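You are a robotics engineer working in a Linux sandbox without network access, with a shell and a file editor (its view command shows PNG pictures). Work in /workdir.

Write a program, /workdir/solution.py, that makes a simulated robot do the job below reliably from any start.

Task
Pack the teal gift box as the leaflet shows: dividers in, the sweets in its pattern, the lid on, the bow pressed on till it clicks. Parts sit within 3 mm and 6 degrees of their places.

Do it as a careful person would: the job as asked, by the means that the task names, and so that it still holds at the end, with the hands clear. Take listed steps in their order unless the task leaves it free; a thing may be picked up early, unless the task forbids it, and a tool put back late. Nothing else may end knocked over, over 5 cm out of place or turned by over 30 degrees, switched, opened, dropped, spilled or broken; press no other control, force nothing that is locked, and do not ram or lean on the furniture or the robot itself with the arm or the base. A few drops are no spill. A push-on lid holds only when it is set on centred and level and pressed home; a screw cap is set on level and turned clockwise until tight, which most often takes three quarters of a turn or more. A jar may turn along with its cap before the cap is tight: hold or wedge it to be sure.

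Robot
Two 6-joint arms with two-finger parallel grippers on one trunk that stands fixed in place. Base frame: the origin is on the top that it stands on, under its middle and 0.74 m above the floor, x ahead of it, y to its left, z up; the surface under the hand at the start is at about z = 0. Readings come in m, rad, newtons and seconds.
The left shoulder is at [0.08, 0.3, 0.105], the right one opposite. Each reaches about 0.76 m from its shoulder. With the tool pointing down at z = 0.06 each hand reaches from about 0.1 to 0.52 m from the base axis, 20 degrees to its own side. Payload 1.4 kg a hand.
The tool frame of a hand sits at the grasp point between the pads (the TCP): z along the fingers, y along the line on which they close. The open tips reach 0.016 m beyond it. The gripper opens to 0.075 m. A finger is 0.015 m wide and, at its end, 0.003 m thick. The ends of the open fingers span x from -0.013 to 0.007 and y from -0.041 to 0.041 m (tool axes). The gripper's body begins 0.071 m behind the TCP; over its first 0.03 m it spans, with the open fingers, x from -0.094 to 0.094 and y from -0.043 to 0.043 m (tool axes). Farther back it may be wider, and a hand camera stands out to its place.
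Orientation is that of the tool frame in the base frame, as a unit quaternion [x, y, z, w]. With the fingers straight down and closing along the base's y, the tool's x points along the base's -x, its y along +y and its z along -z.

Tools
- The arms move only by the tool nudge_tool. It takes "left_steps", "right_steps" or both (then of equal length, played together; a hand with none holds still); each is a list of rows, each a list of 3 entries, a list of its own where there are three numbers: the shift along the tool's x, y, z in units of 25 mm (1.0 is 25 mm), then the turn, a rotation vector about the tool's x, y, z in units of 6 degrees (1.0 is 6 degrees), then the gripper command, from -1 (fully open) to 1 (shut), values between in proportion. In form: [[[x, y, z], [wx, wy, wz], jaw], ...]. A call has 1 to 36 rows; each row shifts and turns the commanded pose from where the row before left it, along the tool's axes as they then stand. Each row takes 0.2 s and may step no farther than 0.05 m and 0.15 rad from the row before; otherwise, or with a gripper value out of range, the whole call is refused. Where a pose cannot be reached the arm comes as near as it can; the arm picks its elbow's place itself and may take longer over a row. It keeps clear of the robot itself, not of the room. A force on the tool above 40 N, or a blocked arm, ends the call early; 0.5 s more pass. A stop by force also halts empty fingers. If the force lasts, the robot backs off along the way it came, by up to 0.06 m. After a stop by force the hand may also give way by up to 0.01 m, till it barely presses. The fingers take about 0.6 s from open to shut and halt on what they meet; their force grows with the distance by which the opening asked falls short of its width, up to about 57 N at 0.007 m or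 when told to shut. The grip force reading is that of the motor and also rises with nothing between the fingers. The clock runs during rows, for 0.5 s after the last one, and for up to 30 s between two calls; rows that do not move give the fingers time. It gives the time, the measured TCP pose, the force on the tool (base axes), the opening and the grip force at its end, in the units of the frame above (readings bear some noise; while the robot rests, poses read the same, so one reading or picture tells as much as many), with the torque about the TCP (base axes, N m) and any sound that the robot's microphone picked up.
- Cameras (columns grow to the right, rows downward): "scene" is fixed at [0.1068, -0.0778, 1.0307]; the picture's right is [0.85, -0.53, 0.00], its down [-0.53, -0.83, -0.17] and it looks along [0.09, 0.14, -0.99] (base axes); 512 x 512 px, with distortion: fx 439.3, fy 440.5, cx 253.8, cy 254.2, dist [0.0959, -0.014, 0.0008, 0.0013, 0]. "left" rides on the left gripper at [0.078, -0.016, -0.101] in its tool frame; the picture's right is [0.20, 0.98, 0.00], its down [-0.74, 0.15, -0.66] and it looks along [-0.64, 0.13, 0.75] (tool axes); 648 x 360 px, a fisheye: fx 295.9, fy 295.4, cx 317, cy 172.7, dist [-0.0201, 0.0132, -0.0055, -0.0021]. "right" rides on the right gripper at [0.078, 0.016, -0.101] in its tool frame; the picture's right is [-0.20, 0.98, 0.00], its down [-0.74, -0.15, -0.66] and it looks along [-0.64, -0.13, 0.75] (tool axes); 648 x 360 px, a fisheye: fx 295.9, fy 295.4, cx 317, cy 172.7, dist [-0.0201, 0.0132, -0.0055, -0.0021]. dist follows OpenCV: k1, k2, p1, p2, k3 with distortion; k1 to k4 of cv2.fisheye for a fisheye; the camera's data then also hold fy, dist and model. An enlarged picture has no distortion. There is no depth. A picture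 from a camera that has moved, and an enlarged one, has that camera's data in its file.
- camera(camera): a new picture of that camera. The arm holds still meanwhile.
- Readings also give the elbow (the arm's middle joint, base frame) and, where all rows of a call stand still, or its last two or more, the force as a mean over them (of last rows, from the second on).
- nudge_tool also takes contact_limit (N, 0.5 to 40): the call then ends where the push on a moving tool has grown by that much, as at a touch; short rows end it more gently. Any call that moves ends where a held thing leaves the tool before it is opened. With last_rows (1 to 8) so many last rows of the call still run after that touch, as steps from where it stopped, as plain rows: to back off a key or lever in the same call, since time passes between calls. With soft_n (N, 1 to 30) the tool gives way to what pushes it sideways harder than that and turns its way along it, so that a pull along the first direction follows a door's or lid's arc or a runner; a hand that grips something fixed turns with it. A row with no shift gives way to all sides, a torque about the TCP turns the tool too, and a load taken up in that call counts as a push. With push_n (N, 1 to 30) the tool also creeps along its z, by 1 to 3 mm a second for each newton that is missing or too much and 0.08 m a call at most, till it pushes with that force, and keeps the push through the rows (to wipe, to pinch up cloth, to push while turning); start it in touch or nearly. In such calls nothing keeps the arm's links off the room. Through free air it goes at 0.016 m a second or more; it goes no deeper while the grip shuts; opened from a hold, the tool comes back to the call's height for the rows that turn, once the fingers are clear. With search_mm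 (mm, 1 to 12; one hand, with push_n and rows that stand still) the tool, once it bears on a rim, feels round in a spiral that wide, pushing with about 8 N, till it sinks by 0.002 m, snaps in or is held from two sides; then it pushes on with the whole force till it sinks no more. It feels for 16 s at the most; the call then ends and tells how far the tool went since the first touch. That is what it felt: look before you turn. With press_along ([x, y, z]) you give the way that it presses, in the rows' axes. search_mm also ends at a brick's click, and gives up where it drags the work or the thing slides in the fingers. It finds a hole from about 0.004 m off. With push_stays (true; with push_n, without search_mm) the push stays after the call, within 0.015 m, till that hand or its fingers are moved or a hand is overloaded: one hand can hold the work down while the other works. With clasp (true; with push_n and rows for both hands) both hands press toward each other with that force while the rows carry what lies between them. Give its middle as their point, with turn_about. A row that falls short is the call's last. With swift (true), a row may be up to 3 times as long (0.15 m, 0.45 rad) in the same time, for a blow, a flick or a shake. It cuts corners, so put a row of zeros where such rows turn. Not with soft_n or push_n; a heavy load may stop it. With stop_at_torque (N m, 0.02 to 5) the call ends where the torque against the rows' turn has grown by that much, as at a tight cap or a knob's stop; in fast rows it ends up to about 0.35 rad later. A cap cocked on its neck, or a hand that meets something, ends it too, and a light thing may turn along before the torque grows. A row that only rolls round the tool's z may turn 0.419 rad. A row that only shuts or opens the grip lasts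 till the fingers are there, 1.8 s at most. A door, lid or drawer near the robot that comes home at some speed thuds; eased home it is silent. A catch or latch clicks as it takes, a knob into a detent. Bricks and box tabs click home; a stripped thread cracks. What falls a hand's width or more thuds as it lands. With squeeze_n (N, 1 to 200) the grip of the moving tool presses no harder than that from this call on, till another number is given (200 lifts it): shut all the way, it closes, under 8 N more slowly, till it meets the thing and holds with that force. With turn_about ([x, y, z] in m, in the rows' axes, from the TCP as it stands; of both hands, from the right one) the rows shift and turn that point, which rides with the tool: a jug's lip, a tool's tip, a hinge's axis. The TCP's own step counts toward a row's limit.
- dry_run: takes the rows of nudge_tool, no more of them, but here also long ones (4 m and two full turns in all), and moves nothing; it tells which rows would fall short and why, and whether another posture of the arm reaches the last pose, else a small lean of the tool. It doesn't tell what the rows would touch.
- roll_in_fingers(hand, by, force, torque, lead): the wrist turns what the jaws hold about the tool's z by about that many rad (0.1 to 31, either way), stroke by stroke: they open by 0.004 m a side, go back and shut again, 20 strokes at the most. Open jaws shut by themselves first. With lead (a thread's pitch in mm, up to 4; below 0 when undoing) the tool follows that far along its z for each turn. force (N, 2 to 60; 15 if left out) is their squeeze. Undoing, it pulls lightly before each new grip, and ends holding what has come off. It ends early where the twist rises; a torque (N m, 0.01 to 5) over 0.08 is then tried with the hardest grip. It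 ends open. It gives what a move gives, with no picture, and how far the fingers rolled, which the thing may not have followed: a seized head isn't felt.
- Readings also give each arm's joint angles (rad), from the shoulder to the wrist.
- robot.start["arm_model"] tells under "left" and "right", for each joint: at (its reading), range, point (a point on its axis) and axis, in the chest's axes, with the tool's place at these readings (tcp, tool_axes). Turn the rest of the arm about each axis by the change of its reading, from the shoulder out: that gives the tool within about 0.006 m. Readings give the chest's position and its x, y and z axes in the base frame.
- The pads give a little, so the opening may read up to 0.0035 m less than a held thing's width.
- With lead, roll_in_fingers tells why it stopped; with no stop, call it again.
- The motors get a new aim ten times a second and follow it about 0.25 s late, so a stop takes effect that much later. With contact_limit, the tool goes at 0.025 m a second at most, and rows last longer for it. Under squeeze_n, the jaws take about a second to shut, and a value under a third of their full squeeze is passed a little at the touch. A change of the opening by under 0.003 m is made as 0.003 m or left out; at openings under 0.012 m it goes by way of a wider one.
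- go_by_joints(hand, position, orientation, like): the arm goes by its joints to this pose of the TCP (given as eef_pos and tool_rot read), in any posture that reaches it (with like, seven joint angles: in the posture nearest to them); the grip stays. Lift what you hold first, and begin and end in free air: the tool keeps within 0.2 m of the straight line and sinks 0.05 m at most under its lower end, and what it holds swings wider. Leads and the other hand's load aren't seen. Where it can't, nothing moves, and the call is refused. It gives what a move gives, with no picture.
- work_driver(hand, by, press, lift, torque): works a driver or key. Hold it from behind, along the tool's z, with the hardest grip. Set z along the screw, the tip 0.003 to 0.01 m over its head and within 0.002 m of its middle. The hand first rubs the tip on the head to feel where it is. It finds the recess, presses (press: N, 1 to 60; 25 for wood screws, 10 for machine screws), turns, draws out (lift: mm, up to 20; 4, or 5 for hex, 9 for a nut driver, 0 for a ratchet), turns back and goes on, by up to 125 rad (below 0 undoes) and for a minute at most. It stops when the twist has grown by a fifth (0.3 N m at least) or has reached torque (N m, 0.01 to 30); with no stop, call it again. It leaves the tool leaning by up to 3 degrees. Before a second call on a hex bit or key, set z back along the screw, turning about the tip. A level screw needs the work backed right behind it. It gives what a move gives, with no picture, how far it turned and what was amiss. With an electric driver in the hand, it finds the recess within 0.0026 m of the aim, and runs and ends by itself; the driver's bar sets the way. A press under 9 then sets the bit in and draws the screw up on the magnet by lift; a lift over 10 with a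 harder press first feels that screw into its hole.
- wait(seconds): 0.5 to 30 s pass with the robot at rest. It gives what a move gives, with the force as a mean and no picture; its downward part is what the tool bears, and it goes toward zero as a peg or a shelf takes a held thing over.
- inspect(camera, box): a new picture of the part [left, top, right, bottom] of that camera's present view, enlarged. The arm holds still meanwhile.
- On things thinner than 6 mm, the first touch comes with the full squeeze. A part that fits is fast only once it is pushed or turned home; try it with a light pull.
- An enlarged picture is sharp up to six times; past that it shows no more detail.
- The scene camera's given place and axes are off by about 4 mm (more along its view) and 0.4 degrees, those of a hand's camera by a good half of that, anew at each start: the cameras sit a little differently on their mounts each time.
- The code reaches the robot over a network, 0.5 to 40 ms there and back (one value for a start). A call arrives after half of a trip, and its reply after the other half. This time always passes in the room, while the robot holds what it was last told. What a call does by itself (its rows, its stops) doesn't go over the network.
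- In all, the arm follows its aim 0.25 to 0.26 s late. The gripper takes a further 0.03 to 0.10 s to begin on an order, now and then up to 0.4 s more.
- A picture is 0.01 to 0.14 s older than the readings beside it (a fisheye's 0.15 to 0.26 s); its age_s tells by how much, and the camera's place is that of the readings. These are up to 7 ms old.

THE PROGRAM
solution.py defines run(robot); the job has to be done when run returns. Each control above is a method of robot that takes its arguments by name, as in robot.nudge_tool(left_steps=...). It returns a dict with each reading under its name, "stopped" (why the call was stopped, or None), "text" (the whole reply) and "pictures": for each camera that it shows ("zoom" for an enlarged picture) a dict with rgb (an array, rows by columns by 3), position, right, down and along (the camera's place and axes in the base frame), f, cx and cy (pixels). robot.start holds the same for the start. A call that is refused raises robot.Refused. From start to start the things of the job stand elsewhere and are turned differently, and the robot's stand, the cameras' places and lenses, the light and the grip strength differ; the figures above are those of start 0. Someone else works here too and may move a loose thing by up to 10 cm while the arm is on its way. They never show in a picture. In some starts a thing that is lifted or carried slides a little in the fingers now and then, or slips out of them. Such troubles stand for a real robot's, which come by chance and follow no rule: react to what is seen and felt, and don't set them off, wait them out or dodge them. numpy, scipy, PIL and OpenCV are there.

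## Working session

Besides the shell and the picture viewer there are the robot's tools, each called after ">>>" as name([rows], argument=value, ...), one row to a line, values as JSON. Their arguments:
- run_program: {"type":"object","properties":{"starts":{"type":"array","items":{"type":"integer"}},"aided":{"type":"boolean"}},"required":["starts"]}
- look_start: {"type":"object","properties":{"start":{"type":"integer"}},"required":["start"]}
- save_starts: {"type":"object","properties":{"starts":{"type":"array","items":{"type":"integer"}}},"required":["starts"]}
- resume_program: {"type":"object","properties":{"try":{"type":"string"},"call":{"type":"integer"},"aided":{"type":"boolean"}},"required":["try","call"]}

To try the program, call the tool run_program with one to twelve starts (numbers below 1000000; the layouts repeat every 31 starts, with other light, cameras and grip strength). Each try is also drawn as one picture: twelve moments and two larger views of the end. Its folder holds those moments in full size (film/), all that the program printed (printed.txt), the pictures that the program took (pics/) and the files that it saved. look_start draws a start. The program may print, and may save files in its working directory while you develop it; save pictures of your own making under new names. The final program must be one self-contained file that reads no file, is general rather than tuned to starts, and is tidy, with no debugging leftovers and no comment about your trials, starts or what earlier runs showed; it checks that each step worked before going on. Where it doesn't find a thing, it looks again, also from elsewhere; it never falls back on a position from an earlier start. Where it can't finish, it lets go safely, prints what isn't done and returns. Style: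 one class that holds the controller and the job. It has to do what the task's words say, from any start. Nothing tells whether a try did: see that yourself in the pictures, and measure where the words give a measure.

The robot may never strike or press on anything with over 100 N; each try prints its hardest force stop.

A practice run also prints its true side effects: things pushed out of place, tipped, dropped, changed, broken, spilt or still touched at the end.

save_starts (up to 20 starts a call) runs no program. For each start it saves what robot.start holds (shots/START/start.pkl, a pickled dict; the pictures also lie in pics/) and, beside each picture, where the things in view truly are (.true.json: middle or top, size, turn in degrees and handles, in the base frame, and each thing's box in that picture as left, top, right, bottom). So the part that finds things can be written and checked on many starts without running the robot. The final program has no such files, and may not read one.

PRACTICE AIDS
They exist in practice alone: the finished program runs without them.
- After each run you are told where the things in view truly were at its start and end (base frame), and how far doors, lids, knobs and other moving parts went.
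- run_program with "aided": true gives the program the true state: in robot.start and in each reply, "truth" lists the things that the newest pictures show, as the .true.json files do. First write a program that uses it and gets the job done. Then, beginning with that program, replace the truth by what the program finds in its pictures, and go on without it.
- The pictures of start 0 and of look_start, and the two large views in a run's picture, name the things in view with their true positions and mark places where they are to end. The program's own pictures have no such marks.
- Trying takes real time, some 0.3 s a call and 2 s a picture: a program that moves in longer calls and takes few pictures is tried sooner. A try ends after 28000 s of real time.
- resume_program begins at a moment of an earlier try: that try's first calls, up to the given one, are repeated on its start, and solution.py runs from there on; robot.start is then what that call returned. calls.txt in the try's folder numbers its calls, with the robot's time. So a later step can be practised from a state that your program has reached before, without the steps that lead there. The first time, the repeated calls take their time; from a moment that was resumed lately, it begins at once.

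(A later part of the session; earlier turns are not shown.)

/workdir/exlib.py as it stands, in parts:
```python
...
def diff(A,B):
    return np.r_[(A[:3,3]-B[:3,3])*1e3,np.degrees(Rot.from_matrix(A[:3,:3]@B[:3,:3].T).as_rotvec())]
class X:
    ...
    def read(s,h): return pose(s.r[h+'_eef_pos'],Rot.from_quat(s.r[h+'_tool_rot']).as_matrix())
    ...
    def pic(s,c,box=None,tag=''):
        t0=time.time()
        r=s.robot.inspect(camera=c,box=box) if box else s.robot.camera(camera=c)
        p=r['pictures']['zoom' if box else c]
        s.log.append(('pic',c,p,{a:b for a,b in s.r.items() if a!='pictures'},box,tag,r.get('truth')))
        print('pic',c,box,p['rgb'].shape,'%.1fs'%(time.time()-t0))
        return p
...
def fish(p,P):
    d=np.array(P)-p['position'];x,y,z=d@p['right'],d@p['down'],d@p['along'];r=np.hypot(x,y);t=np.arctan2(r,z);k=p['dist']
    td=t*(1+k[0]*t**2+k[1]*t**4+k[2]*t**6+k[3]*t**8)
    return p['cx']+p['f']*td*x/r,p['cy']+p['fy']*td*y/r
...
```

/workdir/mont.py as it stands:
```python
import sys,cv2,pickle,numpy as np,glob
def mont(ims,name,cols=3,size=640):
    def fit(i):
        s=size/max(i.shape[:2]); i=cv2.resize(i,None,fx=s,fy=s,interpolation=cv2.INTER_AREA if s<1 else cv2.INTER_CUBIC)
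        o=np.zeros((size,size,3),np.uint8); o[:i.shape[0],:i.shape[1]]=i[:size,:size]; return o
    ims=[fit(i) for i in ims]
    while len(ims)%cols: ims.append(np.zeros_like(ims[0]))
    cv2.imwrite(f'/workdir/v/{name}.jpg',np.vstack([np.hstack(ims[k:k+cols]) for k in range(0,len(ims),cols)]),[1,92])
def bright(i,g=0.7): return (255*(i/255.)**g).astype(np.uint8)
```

>>> run_program(starts=[2], aided=true)

```text
start 2: the program ran to its end; ended at 34 s after 52 calls; force stops 0; side effects: none; picture: runs/005_start2/film.png
truly, at the start (base frame, m): teal gift box middle [0.213, 0.071, 0.013], turned -168.0 degrees; long divider middle [0.32, 0.321, 0.017], turned -87.0 degrees; long divider middle [0.355, 0.323, 0.017], turned -87.0 degrees; short divider middle [0.39, 0.325, 0.017], turned -87.0 degrees; short divider middle [0.424, 0.327, 0.017], turned -87.0 degrees; short divider middle [0.459, 0.329, 0.017], turned -87.0 degrees; chocolate sweet middle [0.314, -0.169, 0.019], turned -80.0 degrees; chocolate sweet middle [0.324, -0.228, 0.019], turned -43.0 degrees; chocolate sweet middle [0.335, -0.287, 0.019], turned -6.0 degrees; chocolate sweet middle [0.345, -0.346, 0.019], turned 31.0 degrees; coconut sweet middle [0.373, -0.159, 0.019], turned -43.0 degrees; coconut sweet middle [0.384, -0.218, 0.019], turned -6.0 degrees; coconut sweet middle [0.394, -0.277, 0.019], turned 31.0 degrees; coconut sweet middle [0.404, -0.336, 0.019], turned 68.0 degrees; pink sweet middle [0.432, -0.148, 0.019], turned -6.0 degrees; pink sweet middle [0.443, -0.208, 0.019], turned 31.0 degrees
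truly, at the end (base frame, m): teal gift box middle [0.213, 0.071, 0.013], turned -168.0 degrees; long divider middle [0.32, 0.321, 0.017], turned -87.0 degrees; long divider middle [0.355, 0.323, 0.017], turned -87.0 degrees; short divider middle [0.39, 0.325, 0.017], turned -87.0 degrees; short divider middle [0.424, 0.327, 0.017], turned -87.0 degrees; short divider middle [0.459, 0.329, 0.017], turned -87.0 degrees; chocolate sweet middle [0.314, -0.169, 0.019], turned -80.0 degrees; chocolate sweet middle [0.324, -0.228, 0.019], turned -43.0 degrees; chocolate sweet middle [0.335, -0.287, 0.019], turned -6.0 degrees; chocolate sweet middle [0.345, -0.346, 0.019], turned 31.0 degrees; coconut sweet middle [0.373, -0.159, 0.019], turned -43.0 degrees; coconut sweet middle [0.384, -0.218, 0.019], turned -6.0 degrees; coconut sweet middle [0.394, -0.277, 0.019], turned 31.0 degrees; coconut sweet middle [0.404, -0.336, 0.019], turned 68.0 degrees; pink sweet middle [0.432, -0.148, 0.019], turned -6.0 degrees; pink sweet middle [0.443, -0.208, 0.019], turned 31.0 degrees
9s
pic left [405, 41, 495, 131] (648, 648, 3) 1.0s
 l t12.7 cmd [220. 250. 120.] err [-1.    0.6  -1.8   0.46 -0.34 -0.11] F [-1.5, -1.9, -2.2] op 0.075 0.0 None 1.3s
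 l t14.0 cmd [200. 240.  70.] err [ 1.3   0.2   2.1   0.46 -0.23  0.11] F [-1.0, 0.0, 0.1] op 0.075 0.1 None 1.9s
pic left None (360, 648, 3) 1.4s
pic left [144, 0, 504, 360] (648, 648, 3) 1.1s
pic left [260, 0, 400, 140] (648, 648, 3) 0.9s
 l t15.9 cmd [310. 260.  70.] err [-5.8  -1.2  -1.4  -0.22  0.36 -0.13] F [-3.1, -0.3, -1.2] op 0.075 0.1 None 1.0s
pic left None (360, 648, 3) 1.2s
pic left [144, 0, 504, 360] (648, 648, 3) 1.1s
pic left [238, 62, 328, 152] (648, 648, 3) 0.9s
pic left [303, 74, 393, 164] (648, 648, 3) 1.0s
pic left [266, 139, 356, 229] (648, 648, 3) 1.0s
 l t17.3 cmd [360. 300. 100.] err [-1.1  -0.8   0.8   0.34 -0.23 -0.11] F [-6.3, -1.1, -3.4] op 0.075 0.0 None 0.8s
 l t20.4 cmd [355. 250.  70.] err [ 0.8   1.4  -0.7   0.23  0.57  0.56] F [4.1, 0.1, 1.3] op 0.075 0.1 None 2.1s
pic left None (360, 648, 3) 1.8s
pic left [144, 0, 504, 360] (648, 648, 3) 1.1s
pic left [266, 82, 356, 172] (648, 648, 3) 1.1s
pic left [334, 61, 424, 151] (648, 648, 3) 1.1s
pic left [298, 0, 388, 90] (648, 648, 3) 1.2s
 l t23.4 cmd [300. 250. 120.] err [ 2.   -0.8  -3.2   0.    0.11 -0.57] F [2.0, -1.4, 0.4] op 0.075 0.0 None 1.7s
 l t25.9 cmd [420.  60. 110.] err [-2.6   1.5   3.9  -0.7  -0.15  0.41] F [-5.4, 4.2, -2.4] op 0.075 0.1 None 1.5s
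pic left None (360, 648, 3) 1.7s
pic left [144, 0, 504, 360] (648, 648, 3) 1.1s
pic left [230, 25, 320, 115] (648, 648, 3) 1.2s
 l t28.2 cmd [300. 250. 120.] err [ 2.8  -1.5  -2.3   0.11 -0.34 -0.11] F [4.6, -2.4, 2.5] op 0.075 0.0 None 1.3s
 r t29.6 cmd [ 300. -260.  120.] err [ 0.8  -1.7  -0.9   0.34  0.46 -0.11] F [6.1, -1.8, 2.4] op 0.075 0.0 None 0.9s
 r t31.1 cmd [ 340. -230.   70.] err [-4.7  -1.8  -1.8   0.34  0.46 -0.11] F [-4.0, -1.0, -0.9] op 0.075 0.0 None 0.9s
pic right None (360, 648, 3) 1.5s
pic right [144, 0, 504, 360] (648, 648, 3) 1.0s
pic right [274, 43, 364, 133] (648, 648, 3) 1.1s
pic right [307, 122, 397, 212] (648, 648, 3) 1.1s
 r t32.4 cmd [ 280. -230.  100.] err [-0.7  -1.1   1.3  -0.11  0.66 -0.02] F [3.9, 0.8, 2.5] op 0.075 0.1 None 0.7s
 r t33.8 cmd [ 300. -230.   60.] err [-0.8  -1.6   0.8   0.1   0.34 -0.33] F [2.4, 1.1, 2.1] op 0.075 0.1 None 0.7s
pic right None (360, 648, 3) 1.2s
pic right [144, 0, 504, 360] (648, 648, 3) 1.0s
pic right [283, 61, 363, 141] (648, 648, 3) 1.0s
pic right [308, 95, 388, 175] (648, 648, 3) 1.1s
```

```bash
cd /workdir; python3 -c "
from mont import *
am,log=pickle.load(open('runs/005_start2/log.pkl','rb'))
P=[e for e in log if e[0]=='pic']
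print([(i,e[5]) for i,e in enumerate(P) if e[4] and e[4][0]!=144])
g=lambda L:[bright(P[i][2]['rgb'][...,::-1]) for i in L]
mont(g([2,3,6,7,10,11]),'a',3,600)
mont(g([14,17,18,19,22,23,27,30,34]),'b',3,600)
"

```

```text
[(2, 'box'), (3, 'box'), (6, 'box'), (7, 'box'), (10, 'box'), (11, 'box'), (14, 'bow'), (17, 'rack'), (18, 'rack'), (19, 'rack'), (22, 'rack'), (23, 'rack'), (24, 'rack'), (27, 'lid'), (30, 'sweet'), (31, 'sweet'), (34, 'sweet'), (35, 'sweet')]
```

View /workdir/v/a.jpg

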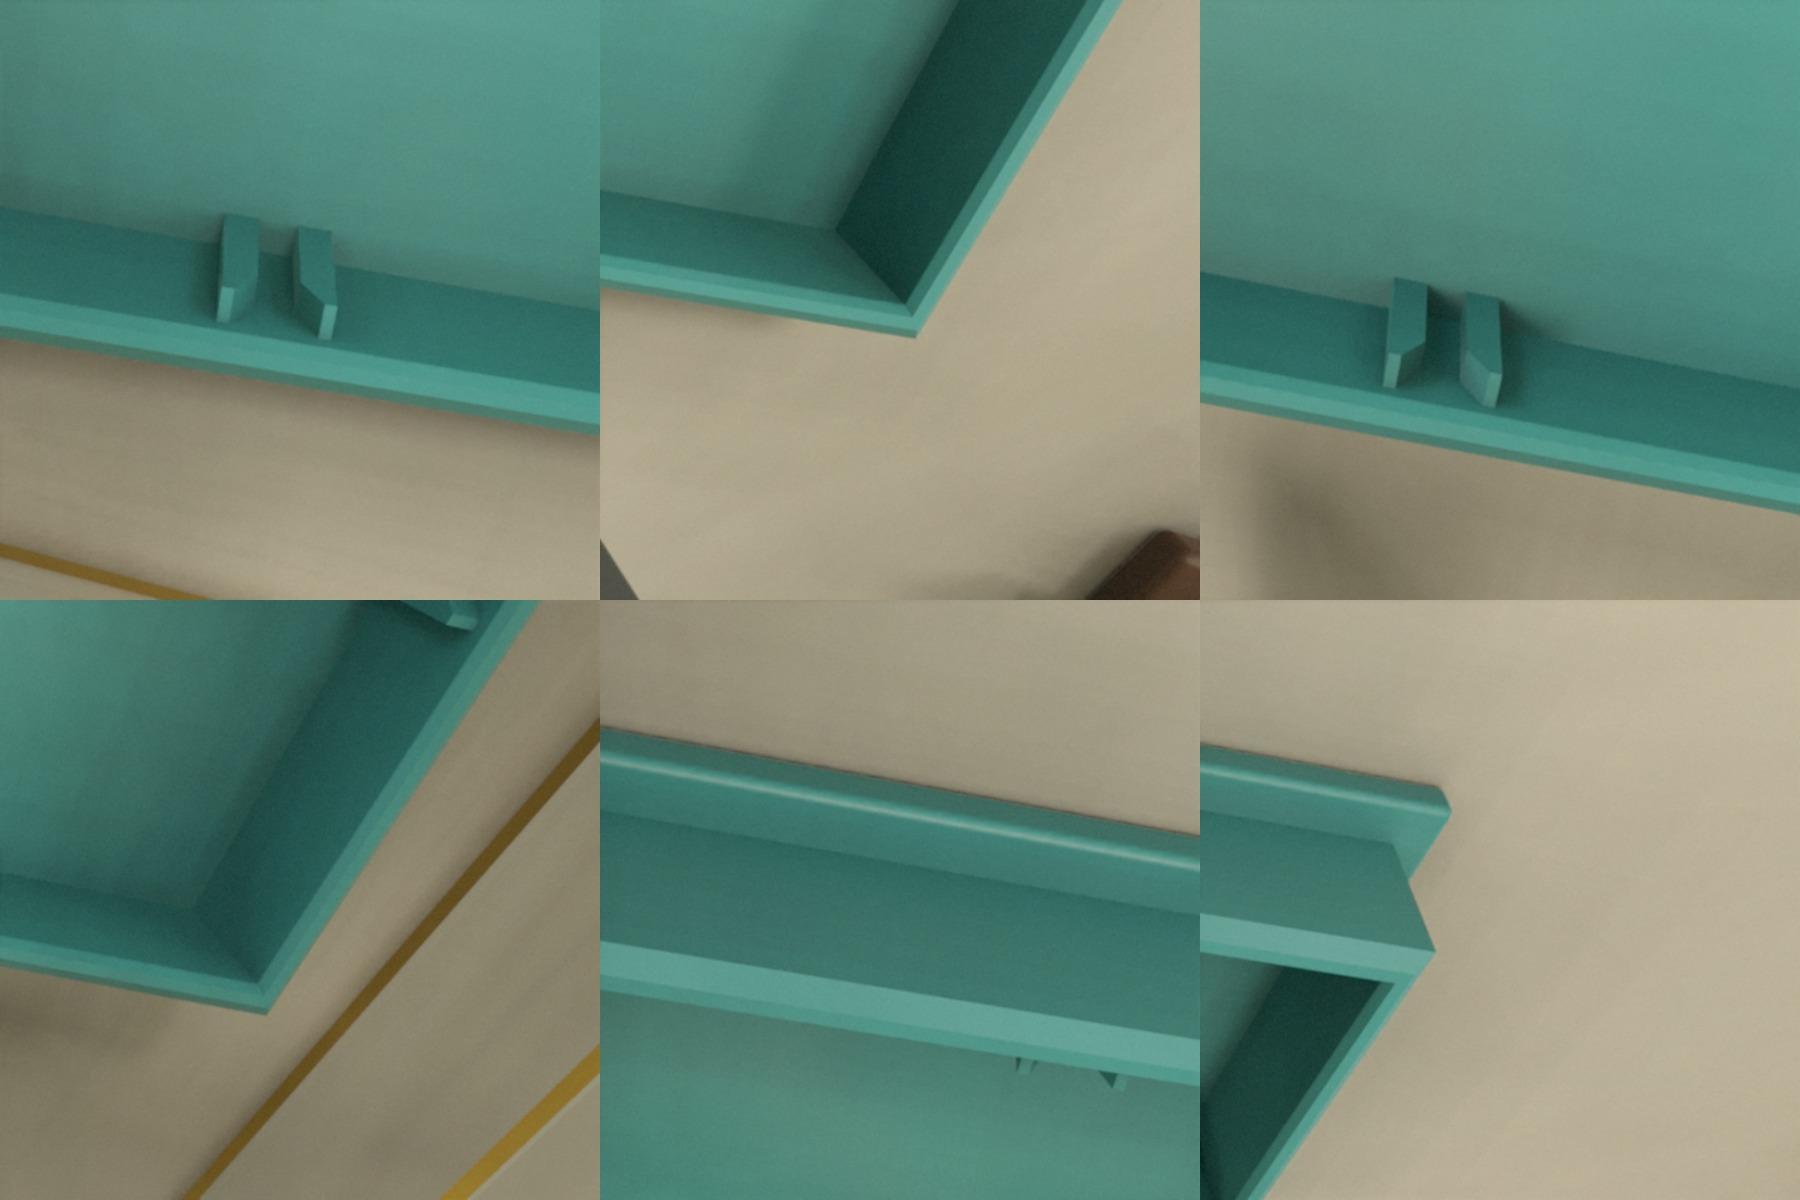

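View /workdir/v/b.jpg

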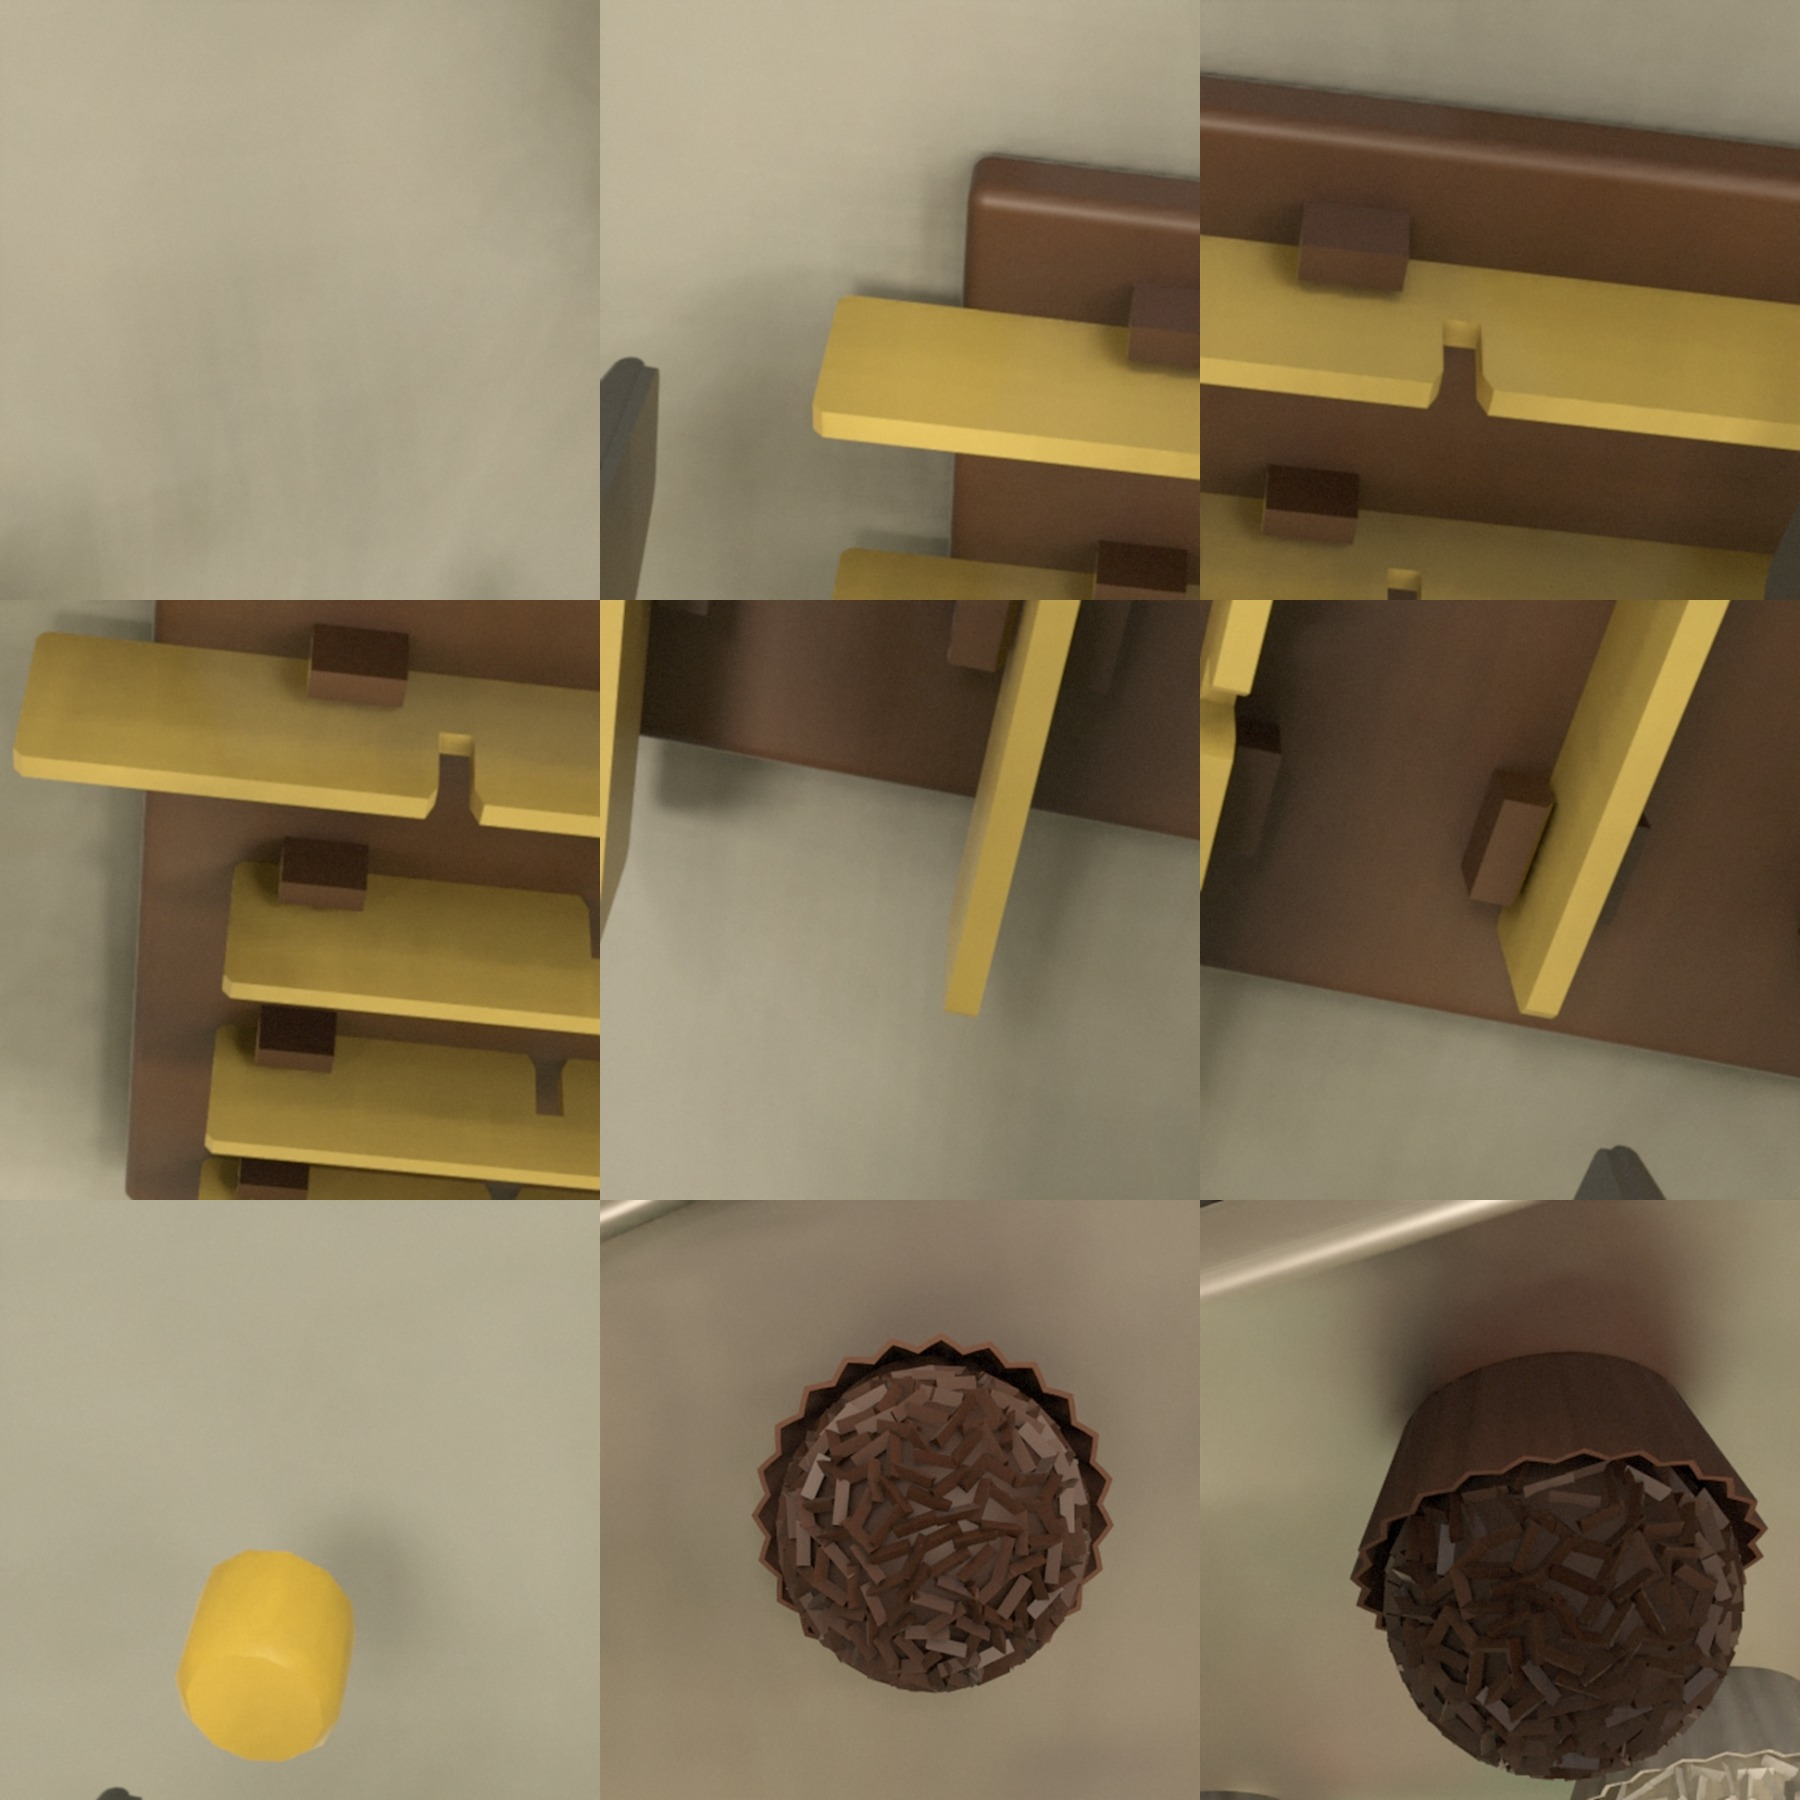

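```bash
cd /workdir; python3 -c "
from mont import *
am,log=pickle.load(open('runs/005_start2/log.pkl','rb'))
P=[e for e in log if e[0]=='pic']
g=lambda L:[bright(P[i][2]['rgb'][...,::-1]) for i in L]
a=g([12,15,20,25,28,8])
cv2.imwrite('v/a.jpg',np.vstack([np.hstack(a[:2]),np.hstack(a[2:4]),np.hstack(a[4:])]))
"

```

```text
(no output)
```

View /workdir/v/a.jpg

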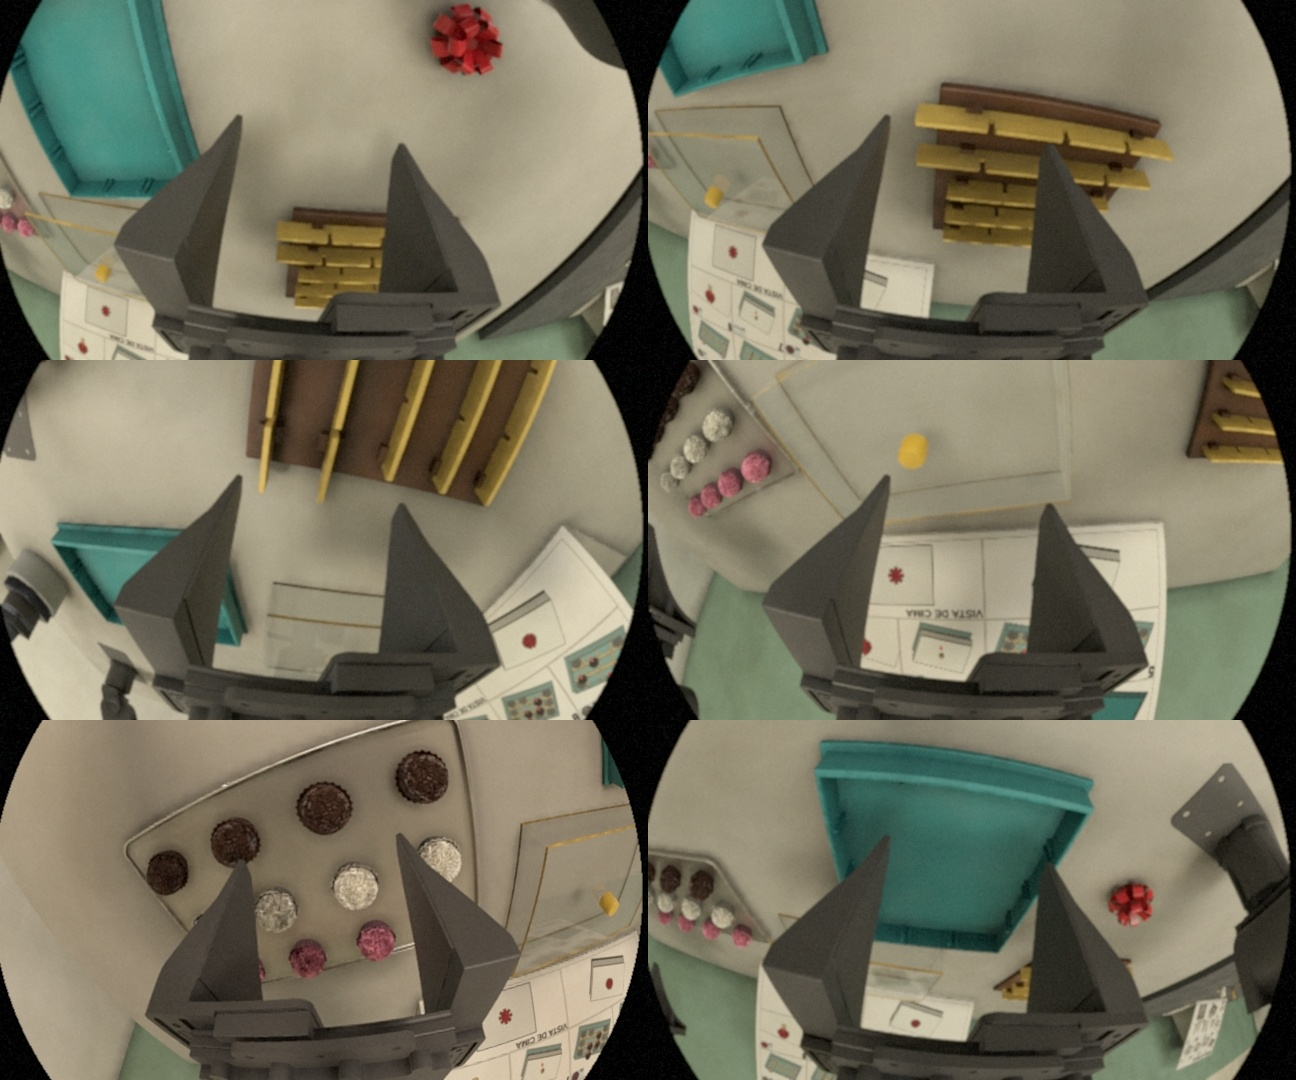

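```bash
cd /workdir; mkdir -p src; cat > src/a_geom.py <<'E'
"""Packs the gift box: dividers, sweets, lid and bow, guided by the hand cameras."""
import itertools

import cv2
import numpy as np
from scipy import ndimage, optimize
from scipy.spatial import ConvexHull
from scipy.spatial.transform import Rotation

MM = 0.001
DEG = np.pi / 180
UP = np.array([0.0, 0.0, 1.0])


# ---------------------------------------------------------------- poses

def pose(position=(0, 0, 0), turn=(0, 0, 0)):
    """A 4x4 pose from a position and a rotation vector or matrix."""
    T = np.eye(4)
    turn = np.array(turn, float)
    T[:3, :3] = turn if turn.ndim == 2 else cv2.Rodrigues(turn)[0]
    T[:3, 3] = position
    return T


def inv(T):
    return pose(-T[:3, :3].T @ T[:3, 3], T[:3, :3].T)


def apply(T, points):
    return np.asarray(points) @ T[:3, :3].T + T[:3, 3]


def rotvec(R):
    return Rotation.from_matrix(R[:3, :3]).as_rotvec()


def gap(A, B):
    """Shift and turn that lead from pose B to pose A, in their common frame."""
    return np.r_[A[:3, 3] - B[:3, 3], rotvec(A[:3, :3] @ B[:3, :3].T)]


def moved(T, step):
    """The pose T shifted and turned about its own origin, along the outer frame's axes."""
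    step = np.r_[step, np.zeros(6 - len(step))]
    return pose(T[:3, 3] + step[:3], pose(turn=step[3:])[:3, :3] @ T[:3, :3])


def raised(T, height):
    return moved(T, UP * height)


def flat(x, y, yaw=0.0, z=0.0):
    return pose((x, y, z), UP * yaw)


def yaw_of(T):
    return np.arctan2(T[1, 0], T[0, 0])


def wrap(angle, period=2 * np.pi):
    return (angle + period / 2) % period - period / 2


def norm(v):
    return np.linalg.norm(v, axis=-1)


def unit(v):
    return v / np.maximum(norm(v), 1e-12)[..., None]


# ---------------------------------------------------------------- cameras

def given_pose(picture):
    axes = np.column_stack([picture["right"], picture["down"], picture["along"]])
    return pose(picture["position"], Rotation.from_matrix(axes).as_matrix())


def lens_radius(picture, angle):
    """Distance from the picture's centre, in focal lengths, of a ray at this angle to the axis."""
    if picture.get("model") == "fisheye":
        k, a = picture["dist"], angle ** 2
        return angle * (1 + a * (k[0] + a * (k[1] + a * (k[2] + a * k[3]))))
    return np.tan(angle)


def radial_warp(picture, xy):
    if picture.get("model") != "radial":
        return xy
    k1, k2, p1, p2, k3 = picture["dist"]
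    x, y = xy[..., 0], xy[..., 1]
    r = np.minimum(x * x + y * y, 1.5)
    gain = 1 + r * (k1 + r * (k2 + r * k3))
    return np.stack([x * gain + 2 * p1 * x * y + p2 * (r + 2 * x * x),
                     y * gain + 2 * p2 * x * y + p1 * (r + 2 * y * y)], -1)


def project(picture, points):
    """Pixels of points given in the camera's frame."""
    points = np.asarray(points, float)
    angle = np.minimum(np.arctan2(norm(points[..., :2]), points[..., 2]), 1.4)
    xy = radial_warp(picture, unit(points[..., :2]) * lens_radius(picture, angle)[..., None])
    return xy * (picture["f"], picture.get("fy", picture["f"])) + (picture["cx"], picture["cy"])


def rays(picture, pixels):
    """Unit rays, in the camera's frame, through these pixels."""
    seen = np.asarray(pixels, float) - (picture["cx"], picture["cy"])
    seen = xy = seen / (picture["f"], picture.get("fy", picture["f"]))
    for _ in range(6 if picture.get("model") == "radial" else 0):
        xy = xy + seen - radial_warp(picture, xy)
    radius = norm(xy)
    angle = np.arctan(radius)
    for _ in range(5 if picture.get("model") == "fisheye" else 0):
        angle = np.minimum(angle + radius - lens_radius(picture, angle), 1.4)
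    return np.concatenate([unit(xy) * np.sin(angle)[..., None], np.cos(angle)[..., None]], -1)


def in_view(picture, pixels, margin=0):
    height, width = picture["rgb"].shape[:2]
    u, v = pixels[..., 0], pixels[..., 1]
    inside = (u >= margin) & (v >= margin) & (u <= width - 1 - margin) & (v <= height - 1 - margin)
    if picture.get("model") == "fisheye":
        inside &= np.hypot(u - picture["cx"], v - picture["cy"]) < 0.48 * width - margin
    return inside


def on_plane(picture, camera, pixels, height):
    """Where the rays through these pixels meet a level plane."""
    way = rays(picture, pixels) @ camera[:3, :3].T
    return camera[:3, 3] + way * ((height - camera[2, 3]) / np.minimum(way[..., 2], -1e-3))[..., None]


def sample(image, pixels):
    flat_pixels = np.asarray(pixels, np.float32).reshape(-1, 2)
    count = len(flat_pixels)
    grid = np.zeros((count // 1000 + 1, 1000, 2), np.float32)
    grid.reshape(-1, 2)[:count] = flat_pixels
    values = cv2.remap(image, grid, None, cv2.INTER_LINEAR, borderMode=cv2.BORDER_REPLICATE)
    return values.reshape((-1,) + image.shape[2:])[:count].reshape(pixels.shape[:-1] + image.shape[2:])


# ---------------------------------------------------------------- solids

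def solid(corners):
    """The convex hull of these corners: its planes, its edges and the two planes at each edge."""
    corners = np.array(corners, float)
    hull = ConvexHull(corners)
    edges, sides = [], []
    for face, neighbours in enumerate(hull.neighbors):
        for k, other in enumerate(neighbours):
            if other > face and hull.equations[face, :3] @ hull.equations[other, :3] < 0.99999:
                edges.append(corners[np.delete(hull.simplices[face], k)])
                sides.append(hull.equations[[face, other]])
    planes = hull.equations[np.unique(hull.equations.round(6), axis=0, return_index=True)[1]]
    return {"corners": corners[hull.vertices], "planes": planes,
            "edges": np.array(edges), "sides": np.array(sides)}


def placed(T, solids):
    back = inv(T)
    return [{"corners": apply(T, s["corners"]), "planes": s["planes"] @ back,
             "edges": apply(T, s["edges"]), "sides": s["sides"] @ back} for s in solids]


def first_hit(solids, origin, ways):
    """How far each ray goes till it meets one of the solids (infinite where it meets none)."""
    best = np.full(len(ways), np.inf)
    for s in solids:
        slope = ways @ s["planes"][:, :3].T
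        reach = -(s["planes"] @ np.r_[origin, 1]) / np.where(np.abs(slope) < 1e-12, 1e-12, slope)
        enter = np.where(slope < 0, reach, -np.inf).max(1)
        leave = np.where(slope < 0, np.inf, reach).min(1)
        best = np.where((enter < leave) & (enter > 0), np.minimum(best, enter), best)
    return best


def outline(picture, T, solids, blockers=(), spacing=4.0, clear=3.0):
    """Visible outline of solids at pose T in the camera's frame; blockers are in that frame too.

    Returns points in the solids' frame and the outward normals in the picture.
    """
    eye = inv(T)[:3, 3]
    edges = []
    for s in solids:
        facing = s["sides"] @ np.r_[eye, 1] > 0
        edges.append(s["edges"][facing[:, 0] != facing[:, 1]])
    edges = np.concatenate(edges)
    length = norm(np.diff(project(picture, apply(T, edges)), axis=1)[:, 0])
    counts = np.clip(np.round(length / spacing), 1, 400).astype(int)
    index = np.repeat(np.arange(len(edges)), counts)
    share = (np.arange(len(index)) - np.repeat(np.cumsum(counts) - counts, counts) + 0.5) / counts[index]
    way = edges[index, 1] - edges[index, 0]
    points = edges[index, 0] + way * share[:, None]
    pixels = project(picture, apply(T, points))
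    keep = in_view(picture, pixels, 4)
    points, pixels, way = points[keep], pixels[keep], way[keep]
    normals = unit(project(picture, apply(T, points + 1e-4 * unit(way))) - pixels)[:, ::-1] * (1, -1)

    def covered(offset):
        return np.isfinite(first_hit(solids, eye, rays(picture, pixels + offset * normals) @ T[:3, :3]))

    ahead, behind = covered(0.15), covered(-0.15)
    normals[ahead] *= -1
    keep = (ahead != behind) & ~covered(clear)
    depth = norm(points - eye)
    for offset in (-clear, 0, clear):
        keep &= first_hit(blockers, np.zeros(3), rays(picture, pixels + offset * normals)) > depth
    return points[keep], normals[keep]
E
cat > bx0.py <<'E'
exec(open('src/a_geom.py').read())
import pickle
np.set_printoptions(precision=2,suppress=True,linewidth=170)
def groups(run):
    am,log=pickle.load(open(f'runs/{run}/log.pkl','rb'))
    G=[];new=True
    for e in log:
        if e[0]=='pic':
            if new: G.append([])
            G[-1].append(e);new=False
        else: new=True
    return am,G
def draw(pic,T,segs,im=None,col=(0,0,255),s=1):
    if im is None: im=cv2.resize((255*(pic['rgb'][...,::-1]/255.)**0.7).astype(np.uint8),None,fx=s,fy=s,interpolation=cv2.INTER_CUBIC)
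    for a,b in segs:
        P=apply(T,np.linspace(a,b,30)); uv=project(pic,P)
        if np.abs(uv).max()<2e4: cv2.polylines(im,[np.round(((uv+.5)*s-.5)*16).astype(np.int32)],False,col,1,cv2.LINE_AA,4)
    return im
def rect(a,b,z):
    c=np.array([[a,b,z],[-a,b,z],[-a,-b,z],[a,-b,z]])*MM
    return [(c[i],c[(i+1)%4]) for i in range(4)]
E
python3 -c "
exec(open('bx0.py').read())
from mont import *
am,G=groups('005_start2')
B=flat(.213,.071,12*DEG)
ims=[]
for g in G[:3]:
    p=g[1][2]; ims.append(draw(p,inv(given_pose(p))@B,rect(101.5,78,0)+rect(92.5,69,26)))
mont(ims,'a',3,648)
p=G[0][2][2]['rgb'].astype(float)
print(p[300:470:4,60:80].mean(1).astype(int).tolist())
"

```

```text
[[22, 70, 62], [22, 71, 63], [23, 72, 64], [22, 71, 64], [23, 72, 65], [24, 74, 66], [23, 74, 66], [32, 92, 82], [38, 103, 92], [39, 105, 94], [38, 105, 93], [41, 108, 95], [45, 112, 97], [45, 112, 99], [45, 113, 99], [46, 111, 97], [40, 84, 69], [40, 79, 64], [41, 78, 63], [63, 72, 56], [77, 71, 53], [79, 73, 55], [82, 75, 57], [85, 78, 60], [89, 82, 62], [90, 83, 63], [94, 87, 66], [97, 89, 68], [101, 92, 71], [105, 97, 74], [106, 98, 76], [106, 98, 75], [107, 99, 76], [107, 99, 76], [107, 99, 76], [106, 99, 76], [106, 99, 76], [108, 100, 77], [108, 100, 77], [108, 100, 77], [110, 102, 78], [110, 101, 78], [112, 103, 79]]
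```

View /workdir/v/a.jpg

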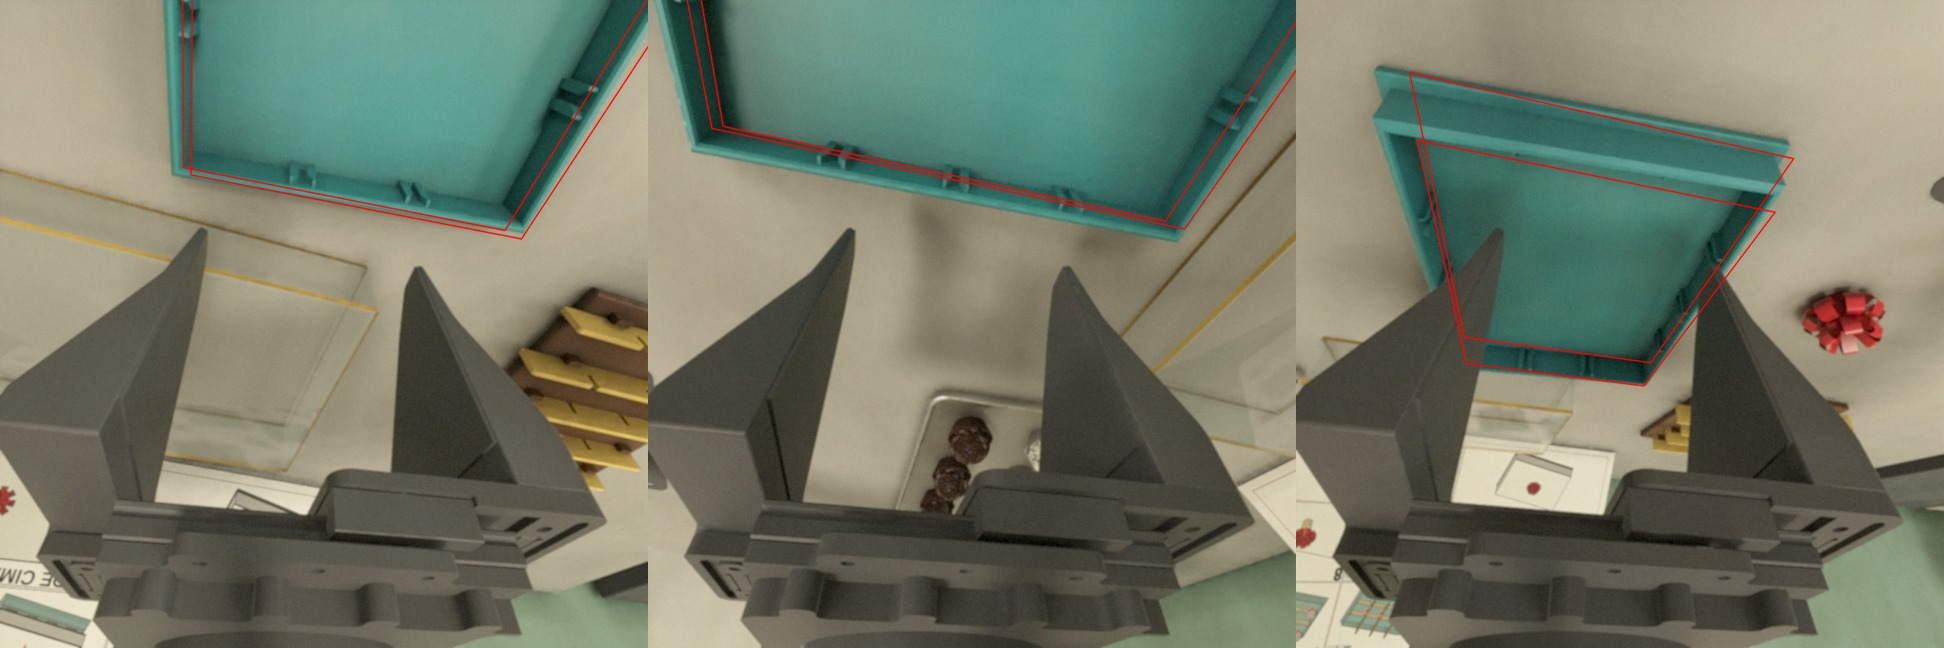

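```bash
cd /workdir; cat > src/b_fit.py <<'E'


# ---------------------------------------------------------------- fitting outlines

def tint(picture, name):
    """A map that is above zero where the picture has this colour."""
    maps = picture.setdefault("maps", {})
    if name not in maps:
        rgb = picture["rgb"].astype(np.float32)
        red, green, blue = np.moveaxis(cv2.GaussianBlur(rgb, (0, 0), 0.7), 2, 0)
        if name == "rgb":
            maps[name] = rgb
        elif name == "teal":
            maps[name] = (0.6 * green + 0.4 * blue - red) / (green + red + 12) - 0.13
        elif name == "gold":
            maps[name] = np.minimum((green - blue) / (green + blue + 20) - 0.27,
                                    (green - 0.62 * red) / (red + 12))
        elif name == "red":
            maps[name] = (red - green) / (red + green + 12) - 0.4
        elif name == "dark":
            maps[name] = np.log(70 / (red + 5))
    return maps[name]


def find_edges(picture, colour, pixels, normals, reach):
    """Per point, the offset along its normal at which the colour ends (nan where it does not)."""
    steps = np.arange(-reach - 2, reach + 2.1, 0.5)
    profile = sample(tint(picture, colour), pixels[:, None] + normals[:, None] * steps[:, None])
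    ends = (profile[:, 3:-4] > 0) & (profile[:, 4:-3] <= 0) & (profile[:, :-7] - profile[:, 7:] > 0.1)
    middle = steps[3:-4] + 0.25
    offset = middle[np.where(ends, np.abs(middle), 1e6).argmin(1)]
    window = np.arange(-2.5, 2.6, 0.5)
    along = normals[:, ::-1] * (1, -1)
    for _ in range(2):
        spots = pixels[:, None] + normals[:, None] * (offset[:, None] + window)[..., None]
        rgb = sum(sample(tint(picture, "rgb"), spots + k * along[:, None]) for k in (-1, 0, 1))
        inside, outside = rgb[:, :2].mean(1), rgb[:, -2:].mean(1)
        contrast = inside - outside
        if colour != "dark":
            grey = unit(outside + 1)
            contrast = contrast - 0.8 * grey * (contrast * grey).sum(1, keepdims=True)
        share = ((rgb - outside[:, None]) * contrast[:, None]).sum(2)
        share /= np.maximum(((inside - outside) * contrast).sum(1), 1)[:, None]
        offset = offset + np.clip(0.5 * np.clip(share, -0.1, 1.1).sum(1) - 2.75, -1.5, 1.5)
    good = ends.any(1) & in_view(picture, pixels + normals * offset[:, None], 3)
    return np.where(good, offset, np.nan)


def adjoint(T):
    """Maps a small step given in the inner frame of T to the same step in its outer frame."""
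    R = T[:3, :3]
    return np.block([[R, np.cross(T[:3, 3], R.T).T], [np.zeros((3, 3)), R]])


def spread(shift, turn):
    """Covariance of a pose from its deviations in mm and degrees (one or three of each)."""
    return np.diag(np.r_[np.ones(3) * shift * MM, np.ones(3) * turn * DEG] ** 2)


def step_of(T):
    return np.r_[T[:3, 3], rotvec(T)]


def stepped(T, step):
    return T @ pose(step[:3], step[3:])


def pixel_slopes(picture, T, points, normals):
    """How far each point moves along its normal for each small step of the pose T."""
    base = project(picture, apply(T, points))
    moves = [project(picture, apply(stepped(T, 1e-5 * e), points)) - base for e in np.eye(6)]
    return np.stack([(m * normals).sum(1) for m in moves], 1) / 1e-5


def fit_outline(pictures, solids, colour, guess, covariance, blockers=(), reaches=(20, 12, 6, 3)):
    """Pose of solids in the frame of a camera, from the edges of their colour in its pictures.

    The reaches are in pixels of the unenlarged picture.
    """
    T, prior = guess, np.linalg.inv(covariance)
    information, share, count = np.zeros((6, 6)), 0.0, 0
    for reach in reaches:
        found, expected = [], 0
        for picture in pictures:
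            zoom = picture["f"] / pictures[0]["f"]
            points, normals = outline(picture, T, solids, blockers, 4.0 * zoom ** 0.5)
            if len(points) < 3:
                continue
            pixels = project(picture, apply(T, points))
            offset = find_edges(picture, colour, pixels, normals, reach * zoom)
            good = np.isfinite(offset)
            expected += len(points)
            aims = pixels[good] + normals[good] * offset[good, None]
            found.append((picture, points[good], normals[good], aims, zoom ** 0.5))
        if sum(len(f[1]) for f in found) < 6:
            return {"pose": guess, "share": 0.0, "count": 0, "information": np.zeros((6, 6))}
        for scale in np.array([0.6, 0.4, 0.25, 0.2]) * reach:
            slopes = np.concatenate([pixel_slopes(p, T, x, n) / z for p, x, n, _, z in found])
            miss = np.concatenate([((a - project(p, apply(T, x))) * n).sum(1) / z for p, x, n, a, z in found])
            weight = 1 / (1 + (miss / scale) ** 2) ** 2 / (2.5 * scale) ** 2
            information = slopes.T @ (slopes * weight[:, None])
            pull = slopes.T @ (weight * miss) - prior @ step_of(inv(guess) @ T)
            T = stepped(T, np.linalg.solve(information + prior, pull))
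        count = int((np.abs(miss) < 1.0).sum())
        share = count / expected
    return {"pose": T, "share": share, "count": count, "information": information, "miss": miss}
E
cat >> bx0.py <<'E'
exec(open('src/b_fit.py').read())
def ring(a,b,z): return [(sx*a*MM,sy*b*MM,z*MM) for sx in(-1,1) for sy in(-1,1)]
def show(pic,T,solids,im=None,blockers=(),s=1,col=(0,0,255)):
    if im is None: im=draw(pic,T,[],s=s)
    P,N=outline(pic,T,solids,blockers)
    for u in project(pic,apply(T,P)): cv2.circle(im,tuple(np.round(((u+.5)*s-.5)*16).astype(int).tolist()),12,col,-1,cv2.LINE_AA,4)
    return im
E
cat > t1.py <<'E'
exec(open('bx0.py').read())
from mont import *
def box(g):
    wo,c,h,fl=g
    return [solid(ring(101.5,78,0.5)+ring(101.5,78,fl)),solid(ring(92.5+wo,69+wo,1)+ring(92.5+wo,69+wo,26-h)+ring(92.5+wo-c,69+wo-c,26))]
G=groups('005_start2')[1][:3]+groups('004_start2')[1][:3]
B=flat(.213,.071,12*DEG)
def fing(T): return []
g=[4,1.5,2.5,3]
ims=[];Ts=[]
for gr in G:
    pics=[e[2] for e in gr]
    T0=inv(given_pose(pics[0]))@B
    cov=adjoint(inv(T0))@spread(10,4)@adjoint(inv(T0)).T
    r=fit_outline(pics[:1],box(g),'teal',T0,cov,reaches=(40,30,20,12,6,3))
    r2=fit_outline(pics,box(g),'teal',r['pose'],cov,reaches=(3,3))
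    for q in r,r2:
        d=gap(B@inv(q['pose']),given_pose(pics[0])); print(d[:3]*1e3,d[3:]/DEG,q['share'],q['count'],np.median(abs(q['miss'])))
    Ts.append(r2['pose'])
    for p in pics[2:]: ims.append(draw(p,r2['pose'],rect(101.5,78,0)+rect(101.5,78,3)+rect(92.5,69,3)+rect(96.5,73,23.5)+rect(92.5,69,24)+rect(95,71.5,26)))
pickle.dump(Ts,open('Ts.pkl','wb'))
mont(ims[:6],'a',3,648)
E
time python3 t1.py
```

```text
[4.16 4.96 0.22] [ 0.31  0.89 -1.44] 1.0 107 0.09717327246087545
[4.37 7.22 0.36] [-0.53  1.06 -1.61] 0.8559870550161812 529 0.3803774055301563
[ 4.29  1.58 -1.77] [ 1.33 -0.01 -0.95] 1.0 133 0.07456417875427312
[10.23  3.79 -1.95] [ 0.74  1.58 -1.57] 0.8821656050955414 554 0.3038772051858531
[ 4.13  5.17 -4.6 ] [ 2.23  0.2  -1.23] 0.8195121951219512 168 0.11051883819723171
[ 4.51  4.52 -5.68] [ 2.33  0.11 -1.22] 0.8221859706362153 504 0.13623338341201124
[ 2.25  2.57 -1.64] [ 0.92  0.22 -1.38] 0.9658119658119658 113 0.10075938002870974
[ 4.26  4.29 -1.57] [ 0.41  0.73 -1.5 ] 0.938610662358643 581 0.14497487425992095
[ 4.39  4.25 -2.01] [ 1.06  0.5  -1.31] 0.6882352941176471 117 0.08961059498124266
[ 5.43  5.24 -2.01] [ 0.7   0.83 -1.48] 0.6206896551724138 378 0.20120905741740347
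[ 6.32  3.1  -0.12] [ 0.54  1.1  -1.3 ] 0.7758620689655172 135 0.0942557751913275
[5.52 1.67 0.12] [ 0.97  0.96 -1.14] 0.7721518987341772 305 0.23335482941729907
real	0m1.087s
user	0m1.001s
sys	0m0.284s
```

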